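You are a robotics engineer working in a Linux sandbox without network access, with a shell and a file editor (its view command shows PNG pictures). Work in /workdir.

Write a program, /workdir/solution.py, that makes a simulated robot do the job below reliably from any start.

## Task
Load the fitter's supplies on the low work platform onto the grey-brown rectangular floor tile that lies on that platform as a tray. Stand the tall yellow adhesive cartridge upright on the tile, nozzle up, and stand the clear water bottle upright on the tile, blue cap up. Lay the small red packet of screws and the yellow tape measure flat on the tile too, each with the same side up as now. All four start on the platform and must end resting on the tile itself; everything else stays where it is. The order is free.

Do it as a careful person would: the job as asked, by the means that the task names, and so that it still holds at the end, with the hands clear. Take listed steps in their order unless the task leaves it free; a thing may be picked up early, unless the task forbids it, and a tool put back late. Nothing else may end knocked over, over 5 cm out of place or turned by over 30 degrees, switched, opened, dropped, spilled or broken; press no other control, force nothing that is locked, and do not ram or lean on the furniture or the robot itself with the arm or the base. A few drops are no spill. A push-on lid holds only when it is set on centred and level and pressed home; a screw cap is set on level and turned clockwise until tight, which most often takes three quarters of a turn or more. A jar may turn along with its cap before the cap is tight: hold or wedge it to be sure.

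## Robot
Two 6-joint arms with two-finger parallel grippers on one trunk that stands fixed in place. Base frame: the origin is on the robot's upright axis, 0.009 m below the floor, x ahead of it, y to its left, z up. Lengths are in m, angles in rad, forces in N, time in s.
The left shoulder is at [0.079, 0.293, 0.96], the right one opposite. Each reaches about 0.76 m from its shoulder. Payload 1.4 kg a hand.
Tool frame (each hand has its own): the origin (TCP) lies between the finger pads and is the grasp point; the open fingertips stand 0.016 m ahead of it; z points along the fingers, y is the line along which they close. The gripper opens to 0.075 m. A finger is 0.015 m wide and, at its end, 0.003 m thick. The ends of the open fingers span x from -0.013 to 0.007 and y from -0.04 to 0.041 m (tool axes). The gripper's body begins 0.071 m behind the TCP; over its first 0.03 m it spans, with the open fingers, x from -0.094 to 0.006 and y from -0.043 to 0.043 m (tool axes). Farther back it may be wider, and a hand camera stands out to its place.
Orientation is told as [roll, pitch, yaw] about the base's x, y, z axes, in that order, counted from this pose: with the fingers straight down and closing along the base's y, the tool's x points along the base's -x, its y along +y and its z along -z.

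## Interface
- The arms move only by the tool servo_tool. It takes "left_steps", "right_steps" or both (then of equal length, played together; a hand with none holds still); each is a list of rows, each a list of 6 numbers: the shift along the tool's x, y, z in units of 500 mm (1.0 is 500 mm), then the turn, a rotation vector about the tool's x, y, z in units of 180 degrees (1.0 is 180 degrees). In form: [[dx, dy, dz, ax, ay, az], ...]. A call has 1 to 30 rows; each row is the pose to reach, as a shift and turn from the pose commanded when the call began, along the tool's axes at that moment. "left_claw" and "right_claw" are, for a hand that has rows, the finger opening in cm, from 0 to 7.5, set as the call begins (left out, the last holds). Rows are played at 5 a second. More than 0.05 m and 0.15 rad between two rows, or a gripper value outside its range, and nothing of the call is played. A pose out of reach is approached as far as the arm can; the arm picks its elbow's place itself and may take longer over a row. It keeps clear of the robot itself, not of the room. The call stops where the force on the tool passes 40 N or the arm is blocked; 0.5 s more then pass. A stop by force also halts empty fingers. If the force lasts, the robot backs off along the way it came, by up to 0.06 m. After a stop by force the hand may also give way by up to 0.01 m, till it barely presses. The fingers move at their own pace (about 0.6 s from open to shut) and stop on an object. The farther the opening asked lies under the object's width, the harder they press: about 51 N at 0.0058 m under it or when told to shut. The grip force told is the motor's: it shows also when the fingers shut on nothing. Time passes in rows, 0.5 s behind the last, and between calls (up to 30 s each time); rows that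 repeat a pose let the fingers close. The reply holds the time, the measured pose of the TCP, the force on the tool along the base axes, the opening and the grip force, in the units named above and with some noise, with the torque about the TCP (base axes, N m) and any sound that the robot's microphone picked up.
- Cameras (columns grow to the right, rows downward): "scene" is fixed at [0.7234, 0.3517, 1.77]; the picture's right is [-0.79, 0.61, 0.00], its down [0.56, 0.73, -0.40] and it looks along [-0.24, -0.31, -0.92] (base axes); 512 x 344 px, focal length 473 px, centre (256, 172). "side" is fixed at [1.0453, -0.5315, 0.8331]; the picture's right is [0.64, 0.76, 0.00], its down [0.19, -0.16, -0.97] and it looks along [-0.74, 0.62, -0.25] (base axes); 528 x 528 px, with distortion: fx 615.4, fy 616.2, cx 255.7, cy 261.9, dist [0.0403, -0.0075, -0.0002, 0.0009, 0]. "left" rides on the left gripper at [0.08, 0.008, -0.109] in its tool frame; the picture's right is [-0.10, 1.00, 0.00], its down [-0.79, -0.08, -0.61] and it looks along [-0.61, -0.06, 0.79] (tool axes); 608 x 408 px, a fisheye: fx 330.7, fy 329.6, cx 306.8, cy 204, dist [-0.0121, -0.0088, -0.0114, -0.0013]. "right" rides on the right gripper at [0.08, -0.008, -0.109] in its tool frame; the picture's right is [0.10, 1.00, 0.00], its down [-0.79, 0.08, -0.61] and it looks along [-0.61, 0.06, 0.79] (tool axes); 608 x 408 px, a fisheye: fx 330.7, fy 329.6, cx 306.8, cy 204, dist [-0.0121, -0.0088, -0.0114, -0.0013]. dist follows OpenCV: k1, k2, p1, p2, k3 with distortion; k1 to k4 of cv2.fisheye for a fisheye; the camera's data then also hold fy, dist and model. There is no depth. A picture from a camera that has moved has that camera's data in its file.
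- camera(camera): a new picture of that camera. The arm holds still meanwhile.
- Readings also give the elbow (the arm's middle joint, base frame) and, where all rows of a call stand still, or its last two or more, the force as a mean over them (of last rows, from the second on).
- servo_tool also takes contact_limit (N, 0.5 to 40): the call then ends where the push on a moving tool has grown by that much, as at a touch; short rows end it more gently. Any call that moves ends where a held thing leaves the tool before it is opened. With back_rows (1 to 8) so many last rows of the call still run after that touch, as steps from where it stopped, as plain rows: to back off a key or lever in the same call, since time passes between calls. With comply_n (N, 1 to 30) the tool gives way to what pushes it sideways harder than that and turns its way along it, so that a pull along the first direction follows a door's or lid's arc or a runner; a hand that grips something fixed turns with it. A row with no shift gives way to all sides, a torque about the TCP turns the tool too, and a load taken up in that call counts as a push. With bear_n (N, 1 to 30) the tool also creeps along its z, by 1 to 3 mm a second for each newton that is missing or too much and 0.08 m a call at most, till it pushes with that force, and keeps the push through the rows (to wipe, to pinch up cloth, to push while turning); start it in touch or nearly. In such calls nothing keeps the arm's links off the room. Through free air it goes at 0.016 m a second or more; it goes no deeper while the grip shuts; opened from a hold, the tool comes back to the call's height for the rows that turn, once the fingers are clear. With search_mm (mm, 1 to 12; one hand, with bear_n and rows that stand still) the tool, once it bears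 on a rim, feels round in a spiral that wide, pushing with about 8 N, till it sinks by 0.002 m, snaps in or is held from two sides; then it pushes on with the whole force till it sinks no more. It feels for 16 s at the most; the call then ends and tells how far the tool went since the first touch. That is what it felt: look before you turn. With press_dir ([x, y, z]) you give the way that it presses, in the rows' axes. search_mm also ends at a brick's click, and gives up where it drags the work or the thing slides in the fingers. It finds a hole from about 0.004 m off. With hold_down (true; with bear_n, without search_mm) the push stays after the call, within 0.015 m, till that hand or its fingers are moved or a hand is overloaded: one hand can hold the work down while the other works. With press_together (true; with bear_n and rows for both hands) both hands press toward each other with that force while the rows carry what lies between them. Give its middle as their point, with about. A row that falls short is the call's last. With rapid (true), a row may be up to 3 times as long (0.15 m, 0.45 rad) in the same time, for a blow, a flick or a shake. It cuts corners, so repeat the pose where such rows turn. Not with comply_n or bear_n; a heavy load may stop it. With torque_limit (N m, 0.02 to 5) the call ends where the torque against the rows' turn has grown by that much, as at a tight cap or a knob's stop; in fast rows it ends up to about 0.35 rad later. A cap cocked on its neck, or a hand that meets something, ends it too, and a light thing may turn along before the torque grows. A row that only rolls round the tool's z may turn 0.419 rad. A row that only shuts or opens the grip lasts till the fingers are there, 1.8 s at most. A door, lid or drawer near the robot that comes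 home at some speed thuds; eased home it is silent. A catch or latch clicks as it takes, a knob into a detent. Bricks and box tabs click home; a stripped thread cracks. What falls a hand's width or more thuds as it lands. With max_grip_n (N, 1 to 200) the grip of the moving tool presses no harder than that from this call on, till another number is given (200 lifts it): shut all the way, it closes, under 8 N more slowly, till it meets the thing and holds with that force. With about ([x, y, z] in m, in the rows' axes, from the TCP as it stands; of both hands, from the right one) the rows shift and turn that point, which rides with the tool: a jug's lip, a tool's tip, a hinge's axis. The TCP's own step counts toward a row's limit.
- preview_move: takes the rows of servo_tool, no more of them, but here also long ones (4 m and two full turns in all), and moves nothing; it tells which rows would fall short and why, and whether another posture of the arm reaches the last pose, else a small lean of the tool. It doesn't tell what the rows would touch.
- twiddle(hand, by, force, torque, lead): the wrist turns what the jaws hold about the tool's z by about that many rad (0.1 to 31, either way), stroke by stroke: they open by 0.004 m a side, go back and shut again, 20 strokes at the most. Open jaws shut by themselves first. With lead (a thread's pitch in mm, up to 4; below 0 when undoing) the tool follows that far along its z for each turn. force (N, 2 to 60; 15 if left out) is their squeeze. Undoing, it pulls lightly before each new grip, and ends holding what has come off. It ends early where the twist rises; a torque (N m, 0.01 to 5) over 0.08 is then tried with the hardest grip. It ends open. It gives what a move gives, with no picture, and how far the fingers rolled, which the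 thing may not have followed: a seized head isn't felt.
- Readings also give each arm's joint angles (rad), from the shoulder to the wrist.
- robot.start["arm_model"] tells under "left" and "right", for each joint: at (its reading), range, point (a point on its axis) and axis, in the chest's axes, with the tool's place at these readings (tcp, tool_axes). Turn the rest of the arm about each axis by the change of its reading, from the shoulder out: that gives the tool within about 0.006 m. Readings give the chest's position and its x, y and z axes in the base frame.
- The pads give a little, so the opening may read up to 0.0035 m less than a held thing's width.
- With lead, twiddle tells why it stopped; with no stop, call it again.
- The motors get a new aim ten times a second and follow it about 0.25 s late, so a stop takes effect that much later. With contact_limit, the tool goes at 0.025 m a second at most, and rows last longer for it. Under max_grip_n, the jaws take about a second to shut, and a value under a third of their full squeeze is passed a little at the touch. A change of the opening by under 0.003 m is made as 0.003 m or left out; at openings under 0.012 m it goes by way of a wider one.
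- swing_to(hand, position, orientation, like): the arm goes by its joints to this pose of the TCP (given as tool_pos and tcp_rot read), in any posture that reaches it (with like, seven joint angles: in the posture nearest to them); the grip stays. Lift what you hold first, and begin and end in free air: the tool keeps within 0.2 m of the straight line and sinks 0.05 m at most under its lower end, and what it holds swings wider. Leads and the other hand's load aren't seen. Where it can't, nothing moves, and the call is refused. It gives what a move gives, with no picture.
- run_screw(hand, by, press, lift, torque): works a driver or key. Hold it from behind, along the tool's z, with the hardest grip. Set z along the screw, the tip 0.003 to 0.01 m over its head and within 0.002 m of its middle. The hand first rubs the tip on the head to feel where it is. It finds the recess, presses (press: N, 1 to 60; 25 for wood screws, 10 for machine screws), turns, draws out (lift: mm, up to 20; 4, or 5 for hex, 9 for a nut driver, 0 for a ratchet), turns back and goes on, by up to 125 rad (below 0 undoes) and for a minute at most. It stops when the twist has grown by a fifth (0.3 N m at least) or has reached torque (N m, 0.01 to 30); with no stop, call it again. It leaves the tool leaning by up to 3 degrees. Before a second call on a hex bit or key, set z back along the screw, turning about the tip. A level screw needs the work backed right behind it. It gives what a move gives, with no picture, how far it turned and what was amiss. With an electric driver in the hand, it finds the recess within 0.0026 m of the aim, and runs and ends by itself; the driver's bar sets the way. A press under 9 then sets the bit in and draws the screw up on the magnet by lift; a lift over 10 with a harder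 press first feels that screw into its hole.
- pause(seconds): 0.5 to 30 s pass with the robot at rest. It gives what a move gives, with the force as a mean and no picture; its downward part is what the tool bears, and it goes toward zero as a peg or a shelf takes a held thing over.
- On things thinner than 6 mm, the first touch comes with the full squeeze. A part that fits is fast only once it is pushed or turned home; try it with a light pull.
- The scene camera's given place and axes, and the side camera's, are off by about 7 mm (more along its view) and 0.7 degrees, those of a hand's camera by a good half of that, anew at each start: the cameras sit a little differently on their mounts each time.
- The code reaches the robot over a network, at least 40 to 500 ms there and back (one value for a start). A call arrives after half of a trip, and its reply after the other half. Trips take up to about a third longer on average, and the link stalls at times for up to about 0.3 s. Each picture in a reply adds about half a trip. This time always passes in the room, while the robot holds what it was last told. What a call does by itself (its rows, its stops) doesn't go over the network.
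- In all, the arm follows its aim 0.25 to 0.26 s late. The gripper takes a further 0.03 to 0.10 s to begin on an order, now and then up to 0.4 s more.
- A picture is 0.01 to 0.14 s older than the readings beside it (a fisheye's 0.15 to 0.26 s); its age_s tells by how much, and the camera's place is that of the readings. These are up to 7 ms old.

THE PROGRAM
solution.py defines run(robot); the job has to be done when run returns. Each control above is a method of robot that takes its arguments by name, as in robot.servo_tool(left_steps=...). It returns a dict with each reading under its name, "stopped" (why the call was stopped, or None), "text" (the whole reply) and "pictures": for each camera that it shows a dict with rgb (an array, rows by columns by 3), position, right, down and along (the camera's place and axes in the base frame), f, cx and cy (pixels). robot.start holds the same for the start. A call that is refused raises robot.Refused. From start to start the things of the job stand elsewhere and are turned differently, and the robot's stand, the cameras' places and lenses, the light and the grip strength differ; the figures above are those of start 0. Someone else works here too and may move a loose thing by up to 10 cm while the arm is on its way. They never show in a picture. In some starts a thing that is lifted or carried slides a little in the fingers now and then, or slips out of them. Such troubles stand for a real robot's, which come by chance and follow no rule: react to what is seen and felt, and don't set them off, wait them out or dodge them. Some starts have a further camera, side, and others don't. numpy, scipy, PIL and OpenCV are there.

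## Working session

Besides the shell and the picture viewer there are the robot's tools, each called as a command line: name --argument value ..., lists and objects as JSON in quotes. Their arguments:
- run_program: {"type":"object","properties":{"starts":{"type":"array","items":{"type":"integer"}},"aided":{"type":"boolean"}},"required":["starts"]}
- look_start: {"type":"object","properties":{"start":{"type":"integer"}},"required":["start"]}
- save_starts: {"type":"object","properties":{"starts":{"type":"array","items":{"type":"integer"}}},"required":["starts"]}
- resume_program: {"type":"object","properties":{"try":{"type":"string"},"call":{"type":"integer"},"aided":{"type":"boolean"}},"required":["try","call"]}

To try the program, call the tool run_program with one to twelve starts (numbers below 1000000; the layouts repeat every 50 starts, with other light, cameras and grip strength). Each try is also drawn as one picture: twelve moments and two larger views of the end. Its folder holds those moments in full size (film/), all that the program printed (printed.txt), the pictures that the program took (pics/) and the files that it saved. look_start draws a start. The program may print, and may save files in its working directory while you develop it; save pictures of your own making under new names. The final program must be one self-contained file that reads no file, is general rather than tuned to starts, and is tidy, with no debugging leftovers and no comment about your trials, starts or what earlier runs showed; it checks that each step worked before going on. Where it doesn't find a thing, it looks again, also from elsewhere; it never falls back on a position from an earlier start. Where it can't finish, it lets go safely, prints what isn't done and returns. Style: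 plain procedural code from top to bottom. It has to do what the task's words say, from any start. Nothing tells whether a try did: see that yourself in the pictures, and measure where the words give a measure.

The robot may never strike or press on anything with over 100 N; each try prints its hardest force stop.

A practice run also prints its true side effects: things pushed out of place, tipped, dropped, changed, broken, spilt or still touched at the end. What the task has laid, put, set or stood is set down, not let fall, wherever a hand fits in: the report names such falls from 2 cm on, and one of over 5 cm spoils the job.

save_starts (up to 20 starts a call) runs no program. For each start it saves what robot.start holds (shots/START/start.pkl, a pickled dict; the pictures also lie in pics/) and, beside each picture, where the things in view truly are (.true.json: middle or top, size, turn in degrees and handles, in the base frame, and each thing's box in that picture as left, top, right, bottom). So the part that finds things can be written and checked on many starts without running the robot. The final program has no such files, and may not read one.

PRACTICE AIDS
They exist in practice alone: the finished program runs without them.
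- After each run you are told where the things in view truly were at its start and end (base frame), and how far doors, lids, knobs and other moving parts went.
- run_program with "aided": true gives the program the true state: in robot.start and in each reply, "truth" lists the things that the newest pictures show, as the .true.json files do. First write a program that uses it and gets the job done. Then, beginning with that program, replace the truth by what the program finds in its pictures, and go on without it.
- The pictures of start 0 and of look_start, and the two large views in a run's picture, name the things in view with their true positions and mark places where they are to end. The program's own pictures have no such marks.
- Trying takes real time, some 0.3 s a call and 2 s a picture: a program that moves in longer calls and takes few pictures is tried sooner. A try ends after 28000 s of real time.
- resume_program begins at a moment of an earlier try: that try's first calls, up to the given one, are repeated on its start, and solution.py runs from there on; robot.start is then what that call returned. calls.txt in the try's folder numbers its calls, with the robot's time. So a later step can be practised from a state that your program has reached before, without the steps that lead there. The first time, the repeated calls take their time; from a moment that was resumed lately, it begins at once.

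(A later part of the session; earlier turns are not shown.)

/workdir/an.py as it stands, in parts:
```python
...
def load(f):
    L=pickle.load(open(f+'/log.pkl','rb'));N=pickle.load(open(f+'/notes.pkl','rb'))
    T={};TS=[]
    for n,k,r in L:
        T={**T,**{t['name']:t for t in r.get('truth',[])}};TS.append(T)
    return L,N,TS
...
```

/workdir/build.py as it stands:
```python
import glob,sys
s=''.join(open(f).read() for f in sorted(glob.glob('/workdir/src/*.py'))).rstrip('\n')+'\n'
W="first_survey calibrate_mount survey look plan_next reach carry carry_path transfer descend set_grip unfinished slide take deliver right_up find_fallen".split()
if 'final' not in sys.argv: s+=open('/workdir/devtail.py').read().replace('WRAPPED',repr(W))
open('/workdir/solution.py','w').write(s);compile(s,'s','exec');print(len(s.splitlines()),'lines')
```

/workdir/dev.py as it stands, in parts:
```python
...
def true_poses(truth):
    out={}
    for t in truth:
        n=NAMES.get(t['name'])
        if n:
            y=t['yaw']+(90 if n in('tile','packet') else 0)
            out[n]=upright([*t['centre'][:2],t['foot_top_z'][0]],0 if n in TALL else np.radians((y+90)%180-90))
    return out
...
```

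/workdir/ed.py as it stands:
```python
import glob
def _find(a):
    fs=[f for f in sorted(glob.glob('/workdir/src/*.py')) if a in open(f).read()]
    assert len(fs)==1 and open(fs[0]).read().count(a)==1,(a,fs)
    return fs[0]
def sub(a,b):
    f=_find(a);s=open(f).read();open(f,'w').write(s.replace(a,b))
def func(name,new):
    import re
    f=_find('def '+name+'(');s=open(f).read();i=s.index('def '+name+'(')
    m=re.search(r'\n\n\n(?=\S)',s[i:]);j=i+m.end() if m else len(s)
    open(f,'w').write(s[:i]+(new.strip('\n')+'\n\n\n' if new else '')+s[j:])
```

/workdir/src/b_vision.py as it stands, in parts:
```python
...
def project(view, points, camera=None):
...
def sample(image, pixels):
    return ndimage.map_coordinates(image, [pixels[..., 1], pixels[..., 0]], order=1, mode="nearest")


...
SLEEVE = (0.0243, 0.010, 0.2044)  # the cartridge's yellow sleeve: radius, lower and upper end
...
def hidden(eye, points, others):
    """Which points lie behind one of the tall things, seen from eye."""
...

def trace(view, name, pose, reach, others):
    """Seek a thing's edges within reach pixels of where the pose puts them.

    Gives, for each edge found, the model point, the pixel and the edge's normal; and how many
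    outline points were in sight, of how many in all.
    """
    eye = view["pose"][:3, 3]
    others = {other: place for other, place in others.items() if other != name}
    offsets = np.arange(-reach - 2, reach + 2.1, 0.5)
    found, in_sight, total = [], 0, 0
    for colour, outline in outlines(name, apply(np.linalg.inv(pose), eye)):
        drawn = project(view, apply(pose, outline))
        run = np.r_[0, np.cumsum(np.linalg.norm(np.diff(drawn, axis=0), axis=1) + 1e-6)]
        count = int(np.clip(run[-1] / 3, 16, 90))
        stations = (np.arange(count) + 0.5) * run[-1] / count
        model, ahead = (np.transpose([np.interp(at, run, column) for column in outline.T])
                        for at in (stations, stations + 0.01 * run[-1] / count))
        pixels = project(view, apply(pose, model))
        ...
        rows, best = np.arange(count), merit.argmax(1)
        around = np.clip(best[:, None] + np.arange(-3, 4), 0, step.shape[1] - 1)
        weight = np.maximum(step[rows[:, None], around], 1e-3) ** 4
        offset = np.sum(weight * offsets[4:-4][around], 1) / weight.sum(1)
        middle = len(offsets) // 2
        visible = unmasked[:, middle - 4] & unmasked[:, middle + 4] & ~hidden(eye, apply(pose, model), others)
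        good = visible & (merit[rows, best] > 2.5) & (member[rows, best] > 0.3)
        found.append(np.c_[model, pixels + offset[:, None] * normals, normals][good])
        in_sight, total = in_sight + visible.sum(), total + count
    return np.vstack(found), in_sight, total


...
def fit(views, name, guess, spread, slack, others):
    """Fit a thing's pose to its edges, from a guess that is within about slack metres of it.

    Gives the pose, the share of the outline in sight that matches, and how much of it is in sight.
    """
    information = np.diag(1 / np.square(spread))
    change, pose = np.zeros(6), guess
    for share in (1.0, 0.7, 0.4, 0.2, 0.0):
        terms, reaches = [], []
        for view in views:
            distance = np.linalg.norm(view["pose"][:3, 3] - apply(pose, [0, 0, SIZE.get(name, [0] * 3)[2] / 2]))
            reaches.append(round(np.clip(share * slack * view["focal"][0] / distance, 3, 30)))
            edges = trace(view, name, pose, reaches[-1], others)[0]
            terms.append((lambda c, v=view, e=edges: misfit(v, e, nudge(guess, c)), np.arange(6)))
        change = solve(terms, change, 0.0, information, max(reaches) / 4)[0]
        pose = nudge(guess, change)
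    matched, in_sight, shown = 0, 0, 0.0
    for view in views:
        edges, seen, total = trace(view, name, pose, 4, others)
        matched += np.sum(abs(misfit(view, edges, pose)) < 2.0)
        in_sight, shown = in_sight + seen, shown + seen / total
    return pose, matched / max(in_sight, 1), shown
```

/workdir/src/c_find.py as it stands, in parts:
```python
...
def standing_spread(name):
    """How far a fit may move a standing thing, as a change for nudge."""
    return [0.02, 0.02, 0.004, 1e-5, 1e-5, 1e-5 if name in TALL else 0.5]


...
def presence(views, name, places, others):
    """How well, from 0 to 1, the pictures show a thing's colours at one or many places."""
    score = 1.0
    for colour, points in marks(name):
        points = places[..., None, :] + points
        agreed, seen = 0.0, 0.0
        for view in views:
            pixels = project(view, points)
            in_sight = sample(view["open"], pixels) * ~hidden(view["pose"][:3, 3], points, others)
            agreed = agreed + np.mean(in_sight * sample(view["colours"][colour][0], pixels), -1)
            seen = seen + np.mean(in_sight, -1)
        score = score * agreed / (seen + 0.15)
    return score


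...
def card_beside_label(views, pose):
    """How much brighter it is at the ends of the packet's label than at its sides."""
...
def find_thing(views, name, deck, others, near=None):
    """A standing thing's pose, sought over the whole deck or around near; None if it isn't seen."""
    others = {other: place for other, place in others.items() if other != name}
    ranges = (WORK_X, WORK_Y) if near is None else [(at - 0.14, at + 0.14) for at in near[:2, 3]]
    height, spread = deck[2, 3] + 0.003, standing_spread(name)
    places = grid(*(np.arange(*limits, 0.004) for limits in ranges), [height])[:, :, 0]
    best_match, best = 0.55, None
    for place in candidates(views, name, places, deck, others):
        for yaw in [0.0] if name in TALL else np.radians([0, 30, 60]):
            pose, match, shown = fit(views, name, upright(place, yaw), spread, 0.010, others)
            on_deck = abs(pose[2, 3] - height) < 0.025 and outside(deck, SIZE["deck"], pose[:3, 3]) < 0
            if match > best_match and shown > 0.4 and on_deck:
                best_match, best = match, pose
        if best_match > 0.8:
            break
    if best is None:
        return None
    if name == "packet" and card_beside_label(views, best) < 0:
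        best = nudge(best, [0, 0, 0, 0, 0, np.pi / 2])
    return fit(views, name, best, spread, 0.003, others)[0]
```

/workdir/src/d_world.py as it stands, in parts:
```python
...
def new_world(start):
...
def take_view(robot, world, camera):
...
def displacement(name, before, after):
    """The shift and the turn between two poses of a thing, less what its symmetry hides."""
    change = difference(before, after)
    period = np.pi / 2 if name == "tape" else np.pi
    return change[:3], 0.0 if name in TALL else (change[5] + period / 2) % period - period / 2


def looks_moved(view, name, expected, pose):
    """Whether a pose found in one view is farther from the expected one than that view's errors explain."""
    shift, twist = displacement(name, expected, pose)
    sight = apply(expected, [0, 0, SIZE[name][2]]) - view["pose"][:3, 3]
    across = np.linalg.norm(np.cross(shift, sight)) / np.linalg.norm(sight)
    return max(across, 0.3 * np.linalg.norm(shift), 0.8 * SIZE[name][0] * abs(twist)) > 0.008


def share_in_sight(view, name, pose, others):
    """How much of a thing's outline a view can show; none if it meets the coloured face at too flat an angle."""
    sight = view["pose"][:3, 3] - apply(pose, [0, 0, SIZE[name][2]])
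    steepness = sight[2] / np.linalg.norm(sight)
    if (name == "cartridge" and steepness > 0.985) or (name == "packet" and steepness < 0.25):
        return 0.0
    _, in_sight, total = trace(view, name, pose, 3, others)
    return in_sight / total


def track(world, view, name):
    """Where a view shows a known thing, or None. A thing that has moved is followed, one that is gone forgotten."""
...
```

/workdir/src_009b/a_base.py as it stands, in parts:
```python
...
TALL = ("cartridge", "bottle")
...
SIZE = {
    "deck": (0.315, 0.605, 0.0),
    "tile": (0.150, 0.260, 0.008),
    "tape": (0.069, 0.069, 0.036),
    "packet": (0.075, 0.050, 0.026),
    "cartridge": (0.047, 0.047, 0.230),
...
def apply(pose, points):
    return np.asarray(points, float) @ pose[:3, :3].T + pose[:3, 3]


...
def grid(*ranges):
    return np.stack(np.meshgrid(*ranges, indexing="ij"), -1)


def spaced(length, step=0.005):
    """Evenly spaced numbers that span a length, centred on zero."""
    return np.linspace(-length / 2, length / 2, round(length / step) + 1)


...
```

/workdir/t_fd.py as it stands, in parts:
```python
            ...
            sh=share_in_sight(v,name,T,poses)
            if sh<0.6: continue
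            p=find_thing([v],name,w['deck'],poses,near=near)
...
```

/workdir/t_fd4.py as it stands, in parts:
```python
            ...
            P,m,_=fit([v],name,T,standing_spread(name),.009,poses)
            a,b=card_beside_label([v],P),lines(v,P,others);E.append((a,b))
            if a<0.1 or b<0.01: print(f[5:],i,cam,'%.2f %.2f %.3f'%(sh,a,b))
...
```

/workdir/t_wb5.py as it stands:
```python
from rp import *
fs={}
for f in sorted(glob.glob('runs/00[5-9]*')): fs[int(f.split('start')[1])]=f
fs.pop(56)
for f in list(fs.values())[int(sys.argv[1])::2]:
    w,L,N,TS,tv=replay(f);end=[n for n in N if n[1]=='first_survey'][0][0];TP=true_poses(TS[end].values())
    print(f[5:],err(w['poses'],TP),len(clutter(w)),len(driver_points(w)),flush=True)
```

```bash
cd /workdir && python - <<'E'
from ed import *
func('card_beside_label','''
def lengthwise(view, pose, others):
    """Positive if the packet's length runs along the pose's x: then bright card shows at the label's ends, and the
    lines of print run across."""
    face = apply(pose, grid(spaced(0.038, 0.002), spaced(0.038, 0.002), [0.026])[:, :, 0])
    shown, red = in_sight(view, face, others), sample(view["colours"]["red"][0], project(view, face))
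    red = shown * (red - np.average(red, weights=shown + 1e-9))
    evidence = 5 * (np.var(red.mean(1)) - np.var(red.mean(0)))
    strips = grid([-0.033, -0.030, 0.030, 0.033], np.linspace(-0.018, 0.018, 7), [0.026]).reshape(2, -1, 3)
    strips = apply(pose, [strips, strips[..., [1, 0, 2]]])
    if in_sight(view, strips, others).mean(2).min() > 0.5:
        ends, sides = np.median(sample(view["light"], project(view, strips)), 2).min(1)
        evidence += np.log(ends / sides)
    return evidence
''')
sub('card_beside_label(views, best) < 0','sum(lengthwise(view, best, others) for view in views) < 0')
sub('for yaw in [0.0] if name in TALL else np.radians([0, 30, 60]):','for yaw in [0.0] if name in TALL else np.radians(range(0, 90 if name == "tape" else 180, 30)):')
sub('''def trace(view''','''def in_sight(view, points, others):
    """For each point, 1 if a view shows it and 0 if it is out of the picture or covered."""
    return sample(view["open"], project(view, points)) * ~hidden(view["pose"][:3, 3], points, others)


def trace(view''')
sub('found, in_sight, total = [], 0, 0','found, shown, total = [], 0, 0')
sub('in_sight, total = in_sight + visible.sum(), total + count','shown, total = shown + visible.sum(), total + count')
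sub('return np.vstack(found), in_sight, total','return np.vstack(found), shown, total')
sub('matched, in_sight, shown = 0, 0, 0.0','matched, sought, shown = 0, 0, 0.0')
sub('in_sight, shown = in_sight + seen, shown + seen / total','sought, shown = sought + seen, shown + seen / total')
sub('matched / max(in_sight, 1)','matched / max(sought, 1)')
sub('''            pixels = project(view, points)
            in_sight = sample(view["open"], pixels) * ~hidden(view["pose"][:3, 3], points, others)
            agreed = agreed + np.mean(in_sight * sample(view["colours"][colour][0], pixels), -1)
            seen = seen + np.mean(in_sight, -1)
''','''            shown = in_sight(view, points, others)
            agreed = agreed + np.mean(shown * sample(view["colours"][colour][0], project(view, points)), -1)
            seen = seen + np.mean(shown, -1)
''')
sub('''        pixels = project(view, points)
        in_sight = sample(view["open"], pixels) * ~hidden(view["pose"][:3, 3], points, view["things"])
        wood, seen = wood + in_sight * sample(view["colours"]["wood"][0], pixels), seen + in_sight
''','''        shown = in_sight(view, points, view["things"])
        wood, seen = wood + shown * sample(view["colours"]["wood"][0], project(view, points)), seen + shown
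''')
sub('''    _, in_sight, total = trace(view, name, pose, 3, others)
    return in_sight / total''','''    _, shown, total = trace(view, name, pose, 3, others)
    return shown / total''')
E
grep -n "in_sight" src/*.py | cut -c1-140; sed -i 's/if sh<0.6/if sh<0.42/' t_fd.py
export OMP_NUM_THREADS=1; (python t_fd.py 0 packet > /tmp/a0 & python t_fd.py 1 packet > /tmp/a1; wait);  cat /tmp/a0 /tmp/a1 | cut -c1-630 | sed 's/array//' | head -40
rm -f runs/*/w0.pkl; (python t_wb5.py 0 > /tmp/a0 & python t_wb5.py 1 > /tmp/a1; wait); cat /tmp/a0 /tmp/a1 | sed 's/ti(.*pa(/pa(/' | paste - -
```

```text
src/b_vision.py:137:def in_sight(view, points, others):
src/c_find.py:53:            shown = in_sight(view, points, others)
src/c_find.py:73:    shown, red = in_sight(view, face, others), sample(view["colours"]["red"][0], project(view, face))
src/c_find.py:78:    if in_sight(view, strips, others).mean(2).min() > 0.5:
src/d_world.py:222:        shown = in_sight(view, points, view["things"])
src/d_world.py:291:def share_in_sight(view, name, pose, others):
src/d_world.py:304:    share = share_in_sight(view, name, expected, poses)
009_start55 34 right packet wrong 0.47 (([4., 1., 3.]), 89) 0.60
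009_start55 83 right packet none 0.44  0.53
[(('packet', False, 'none'), 1), (('packet', False, 'ok'), 109), (('packet', False, 'wrong'), 1), (('packet', True, 'ok'), 91)] 18.82081413269043
008_start14 64 right packet wrong 0.53 (([ 2., -1.,  5.]), 88) 0.85
009_start50 27 right packet wrong 0.47 (([ 0., -8.,  4.]), 46) 0.87
[(('packet', False, 'ok'), 73), (('packet', False, 'wrong'), 2), (('packet', True, 'ok'), 76)] 13.874649047851562
005_start1  pa(-1 -1 -0 -0°) 12304 6695	005_start3  pa(-1 0 -0 0°) 12444 6695
005_start5  pa(0 0 -1 -0°) 12137 6695	006_start10  pa(-2 -0 -2 0°) 13483 6695
006_start13  pa(0 -2 -1 -0°) 12441 6695	008_start19  pa(1 -1 -2 -1°) 11884 6695
007_start8  pa(0 0 -2 0°) 11834 6695	007_start57  pa(-0 -1 -1 1°) 13189 6695
008_start59  pa(1 -2 -1 -1°) 12099 6695	008_start14  pa(1 -1 -1 -1°) 12687 6695
008_start16  pa(0 -2 -1 -0°) 12833 6695	008_start51  pa(0 -2 -1 -0°) 13237 6695
009_start53  pa(-2 1 -0 1°) 12810 6695	009_start55  pa(0 0 -1 -0°) 11643 6695
009_start62  pa(1 -2 0 -1°) 12518 6695	009_start67  pa(-1 0 -2 1°) 12509 6695
007_start2  pa(-2 1 -1 -1°) 12133 6695	005_start4  pa(-0 -2 -2 0°) 13404 6695
005_start6  pa(1 0 -0 -1°) 12713 6695	006_start12  pa(-0 -2 -0 -0°) 11722 6695
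006_start17  pa(-0 1 -2 0°) 11394 6695	007_start7  pa(-1 -1 -2 1°) 12526 6695
007_start9  pa(-0 0 -2 -0°) 12385 6695	007_start58  pa(2 1 -1 0°) 12672 6695
008_start11  pa(-0 0 -2 -1°) 12766 6695	009_start15  pa(-2 1 -2 0°) 12473 6695
008_start18  pa(-1 -0 -2 -0°) 12113 6695	009_start50  pa(-2 -0 -1 1°) 12860 6695
009_start54  pa(0 -2 -2 -0°) 13360 6695	009_start60  pa(-1 -0 -1 0°) 12905 6695
009_start63  pa(-0 1 -1 0°) 12114 6695	
```

```bash
cd /workdir && cat > t_tr.py <<'E'
from an import *
E=[];n_=0
for f in sorted(glob.glob('runs/'+sys.argv[2]))[int(sys.argv[1])::2]:
    if f.endswith('009_start56'): continue
    L,N,TS=load(f);SN=pickle.load(open(f+'/snaps.pkl','rb'));g=new_world(L[0][2])['gains']
    for i,n,text,poses,state in [n for n in N if n[1]=='look']:
        w=SN[i];w['gains']=g;w['reading']=[x for x in L[:i] if x[0]!='camera'][-1][2];cam=L[i][1]['camera']
        class R:
            def camera(s,camera): return L[i][2]
        v=take_view(R(),w,cam);TP=true_poses(TS[i].values());before=dict(w['poses']);n_+=1
        for name in ("tile", "bottle", "cartridge", "tape", "packet"):
            if name not in before: continue
            sh=share_in_sight(v,name,before[name],w['poses']);m=fit([v],name,before[name],standing_spread(name),.009,w['poses'])[1] if sh>.25 else 0
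            p=track(w,v,name);s=v['pose'][:3,3]-apply(before[name],[0,0,SIZE[name][2]]);st=s[2]/np.linalg.norm(s)
            really=looks_moved(v,name,before[name],TP[name])
            k='forgot' if name not in w['poses'] else 'moved' if w['poses'][name] is not before[name] else 'unseen' if p is None and sh>.6 else ''
            if name=='cartridge' and sh>.25: E.append((st,np.linalg.norm(s[:2]),m))
            if (k and not really) or (really and sh>.5 and (k!='moved' or looks_moved(v,name,w['poses'][name],TP[name]))): print(f[5:],i,cam,name,k,'really' if really else '','share %.2f match %.2f steep %.3f off %.3f'%(sh,m,st,np.linalg.norm(s[:2])),'' if p is None else (displacement(name,TP[name],p)[0]*1000).round())
E=np.array(E);print(n_,E[np.argsort(E[:,2])[:5]].T)
E
export OMP_NUM_THREADS=1; (python t_tr.py 0 '00[89]*' > /tmp/a0 & python t_tr.py 1 '00[89]*' > /tmp/a1; wait); cat /tmp/a0 /tmp/a1 | cut -c1-200 | head -90
```

```text
008_start11 27 right cartridge unseen  share 0.74 match 0.35 steep 0.981 off 0.039 
008_start11 32 left tape unseen  share 1.00 match 0.52 steep 0.748 off 0.377 
008_start18 217 left packet moved  share 1.00 match 1.00 steep 0.836 off 0.277 [ 4. -3. -4.]
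009_start53 218 left tape moved  share 0.45 match 0.59 steep 0.101 off 0.427 [  5. -33.  -8.]
009_start53 233 left tape moved  share 0.43 match 0.57 steep 0.097 off 0.425 [  9. -32.  -7.]
009_start53 280 left packet moved  share 1.00 match 1.00 steep 0.848 off 0.267 [ 3. -2. -3.]
270 [[0.9813 0.9645 0.982  0.982  0.9819]
 [0.0386 0.205  0.1432 0.1431 0.1439]
 [0.3529 0.5263 0.6    0.6286 0.6286]]
008_start19 252 left tile unseen  share 0.66 match 0.37 steep 0.242 off 0.389 
008_start19 292 left tile unseen  share 0.70 match 0.37 steep 0.235 off 0.396 
008_start19 327 left tile unseen  share 0.68 match 0.39 steep 0.243 off 0.390 
009_start54 106 scene cartridge unseen  share 0.63 match 0.47 steep 0.876 off 0.401 
218 [[0.9825 0.8756 0.9687 0.9687 0.9687]
 [0.1425 0.4012 0.1905 0.1904 0.1904]
 [0.0714 0.4706 0.625  0.625  0.625 ]]
```

```bash
cd /workdir && python - <<'E'
from ed import *
func('share_in_sight','''
def share_in_sight(view, name, pose, others):
    """How much of a thing's outline a view can show; none if it meets the coloured face at too flat an angle."""
    x, y, z = view["pose"][:3, 3] - apply(pose, [0, 0, SIZE[name][2]])
    off_axis = np.hypot(x, y)
    if (name == "cartridge" and off_axis - SLEEVE[0] < 0.14 * z) or (name not in TALL and z < 0.26 * off_axis):
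        return 0.0
    _, shown, total = trace(view, name, pose, 3, others)
    return shown / total
''')
E
export OMP_NUM_THREADS=1; (python t_tr.py 0 '00[789]*' > /tmp/a0 & python t_tr.py 1 '00[789]*' > /tmp/a1; wait) 2>&1 | tail -3; cat /tmp/a0 /tmp/a1 | cut -c1-200 | head -50; python build.py
```

```text
007_start19 260 left packet unseen  share 1.00 match 0.48 steep 0.419 off 0.131 
007_start19 305 left packet unseen  share 1.00 match 0.46 steep 0.430 off 0.130 
007_start19 351 left packet moved  share 1.00 match 0.54 steep 0.514 off 0.140 [-13.   9.  16.]
008_start11 32 left tape unseen  share 1.00 match 0.52 steep 0.748 off 0.377 
008_start18 217 left packet moved  share 1.00 match 1.00 steep 0.836 off 0.277 [ 4. -3. -4.]
009_start53 280 left packet moved  share 1.00 match 1.00 steep 0.848 off 0.267 [ 3. -2. -3.]
458 [[0.9645 0.9769 0.982  0.9771 0.9775]
 [0.205  0.1667 0.1432 0.1659 0.1645]
 [0.5263 0.5946 0.6    0.6111 0.6111]]
007_start2 180 left packet moved really share 1.00 match 0.00 steep 0.596 off 0.131 [ 19. -11.   1.]
007_start7 170 left packet  really share 1.00 match 0.71 steep 0.897 off 0.214 [-1.  1. -0.]
007_start7 178 left tape moved  share 0.45 match 0.52 steep 0.297 off 0.443 [11. -6. -5.]
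007_start7 184 left tape  really share 0.64 match 0.95 steep 0.713 off 0.415 [ 3. -5. -4.]
009_start54 106 scene cartridge unseen  share 0.63 match 0.47 steep 0.876 off 0.401 
325 [[ 0.9825  0.8756  0.9792 -0.0958  0.9799]
 [ 0.1425  0.4012  0.2271  0.4627  0.2232]
 [ 0.0714  0.4706  0.5556  0.5833  0.5926]]
1692 lines
```

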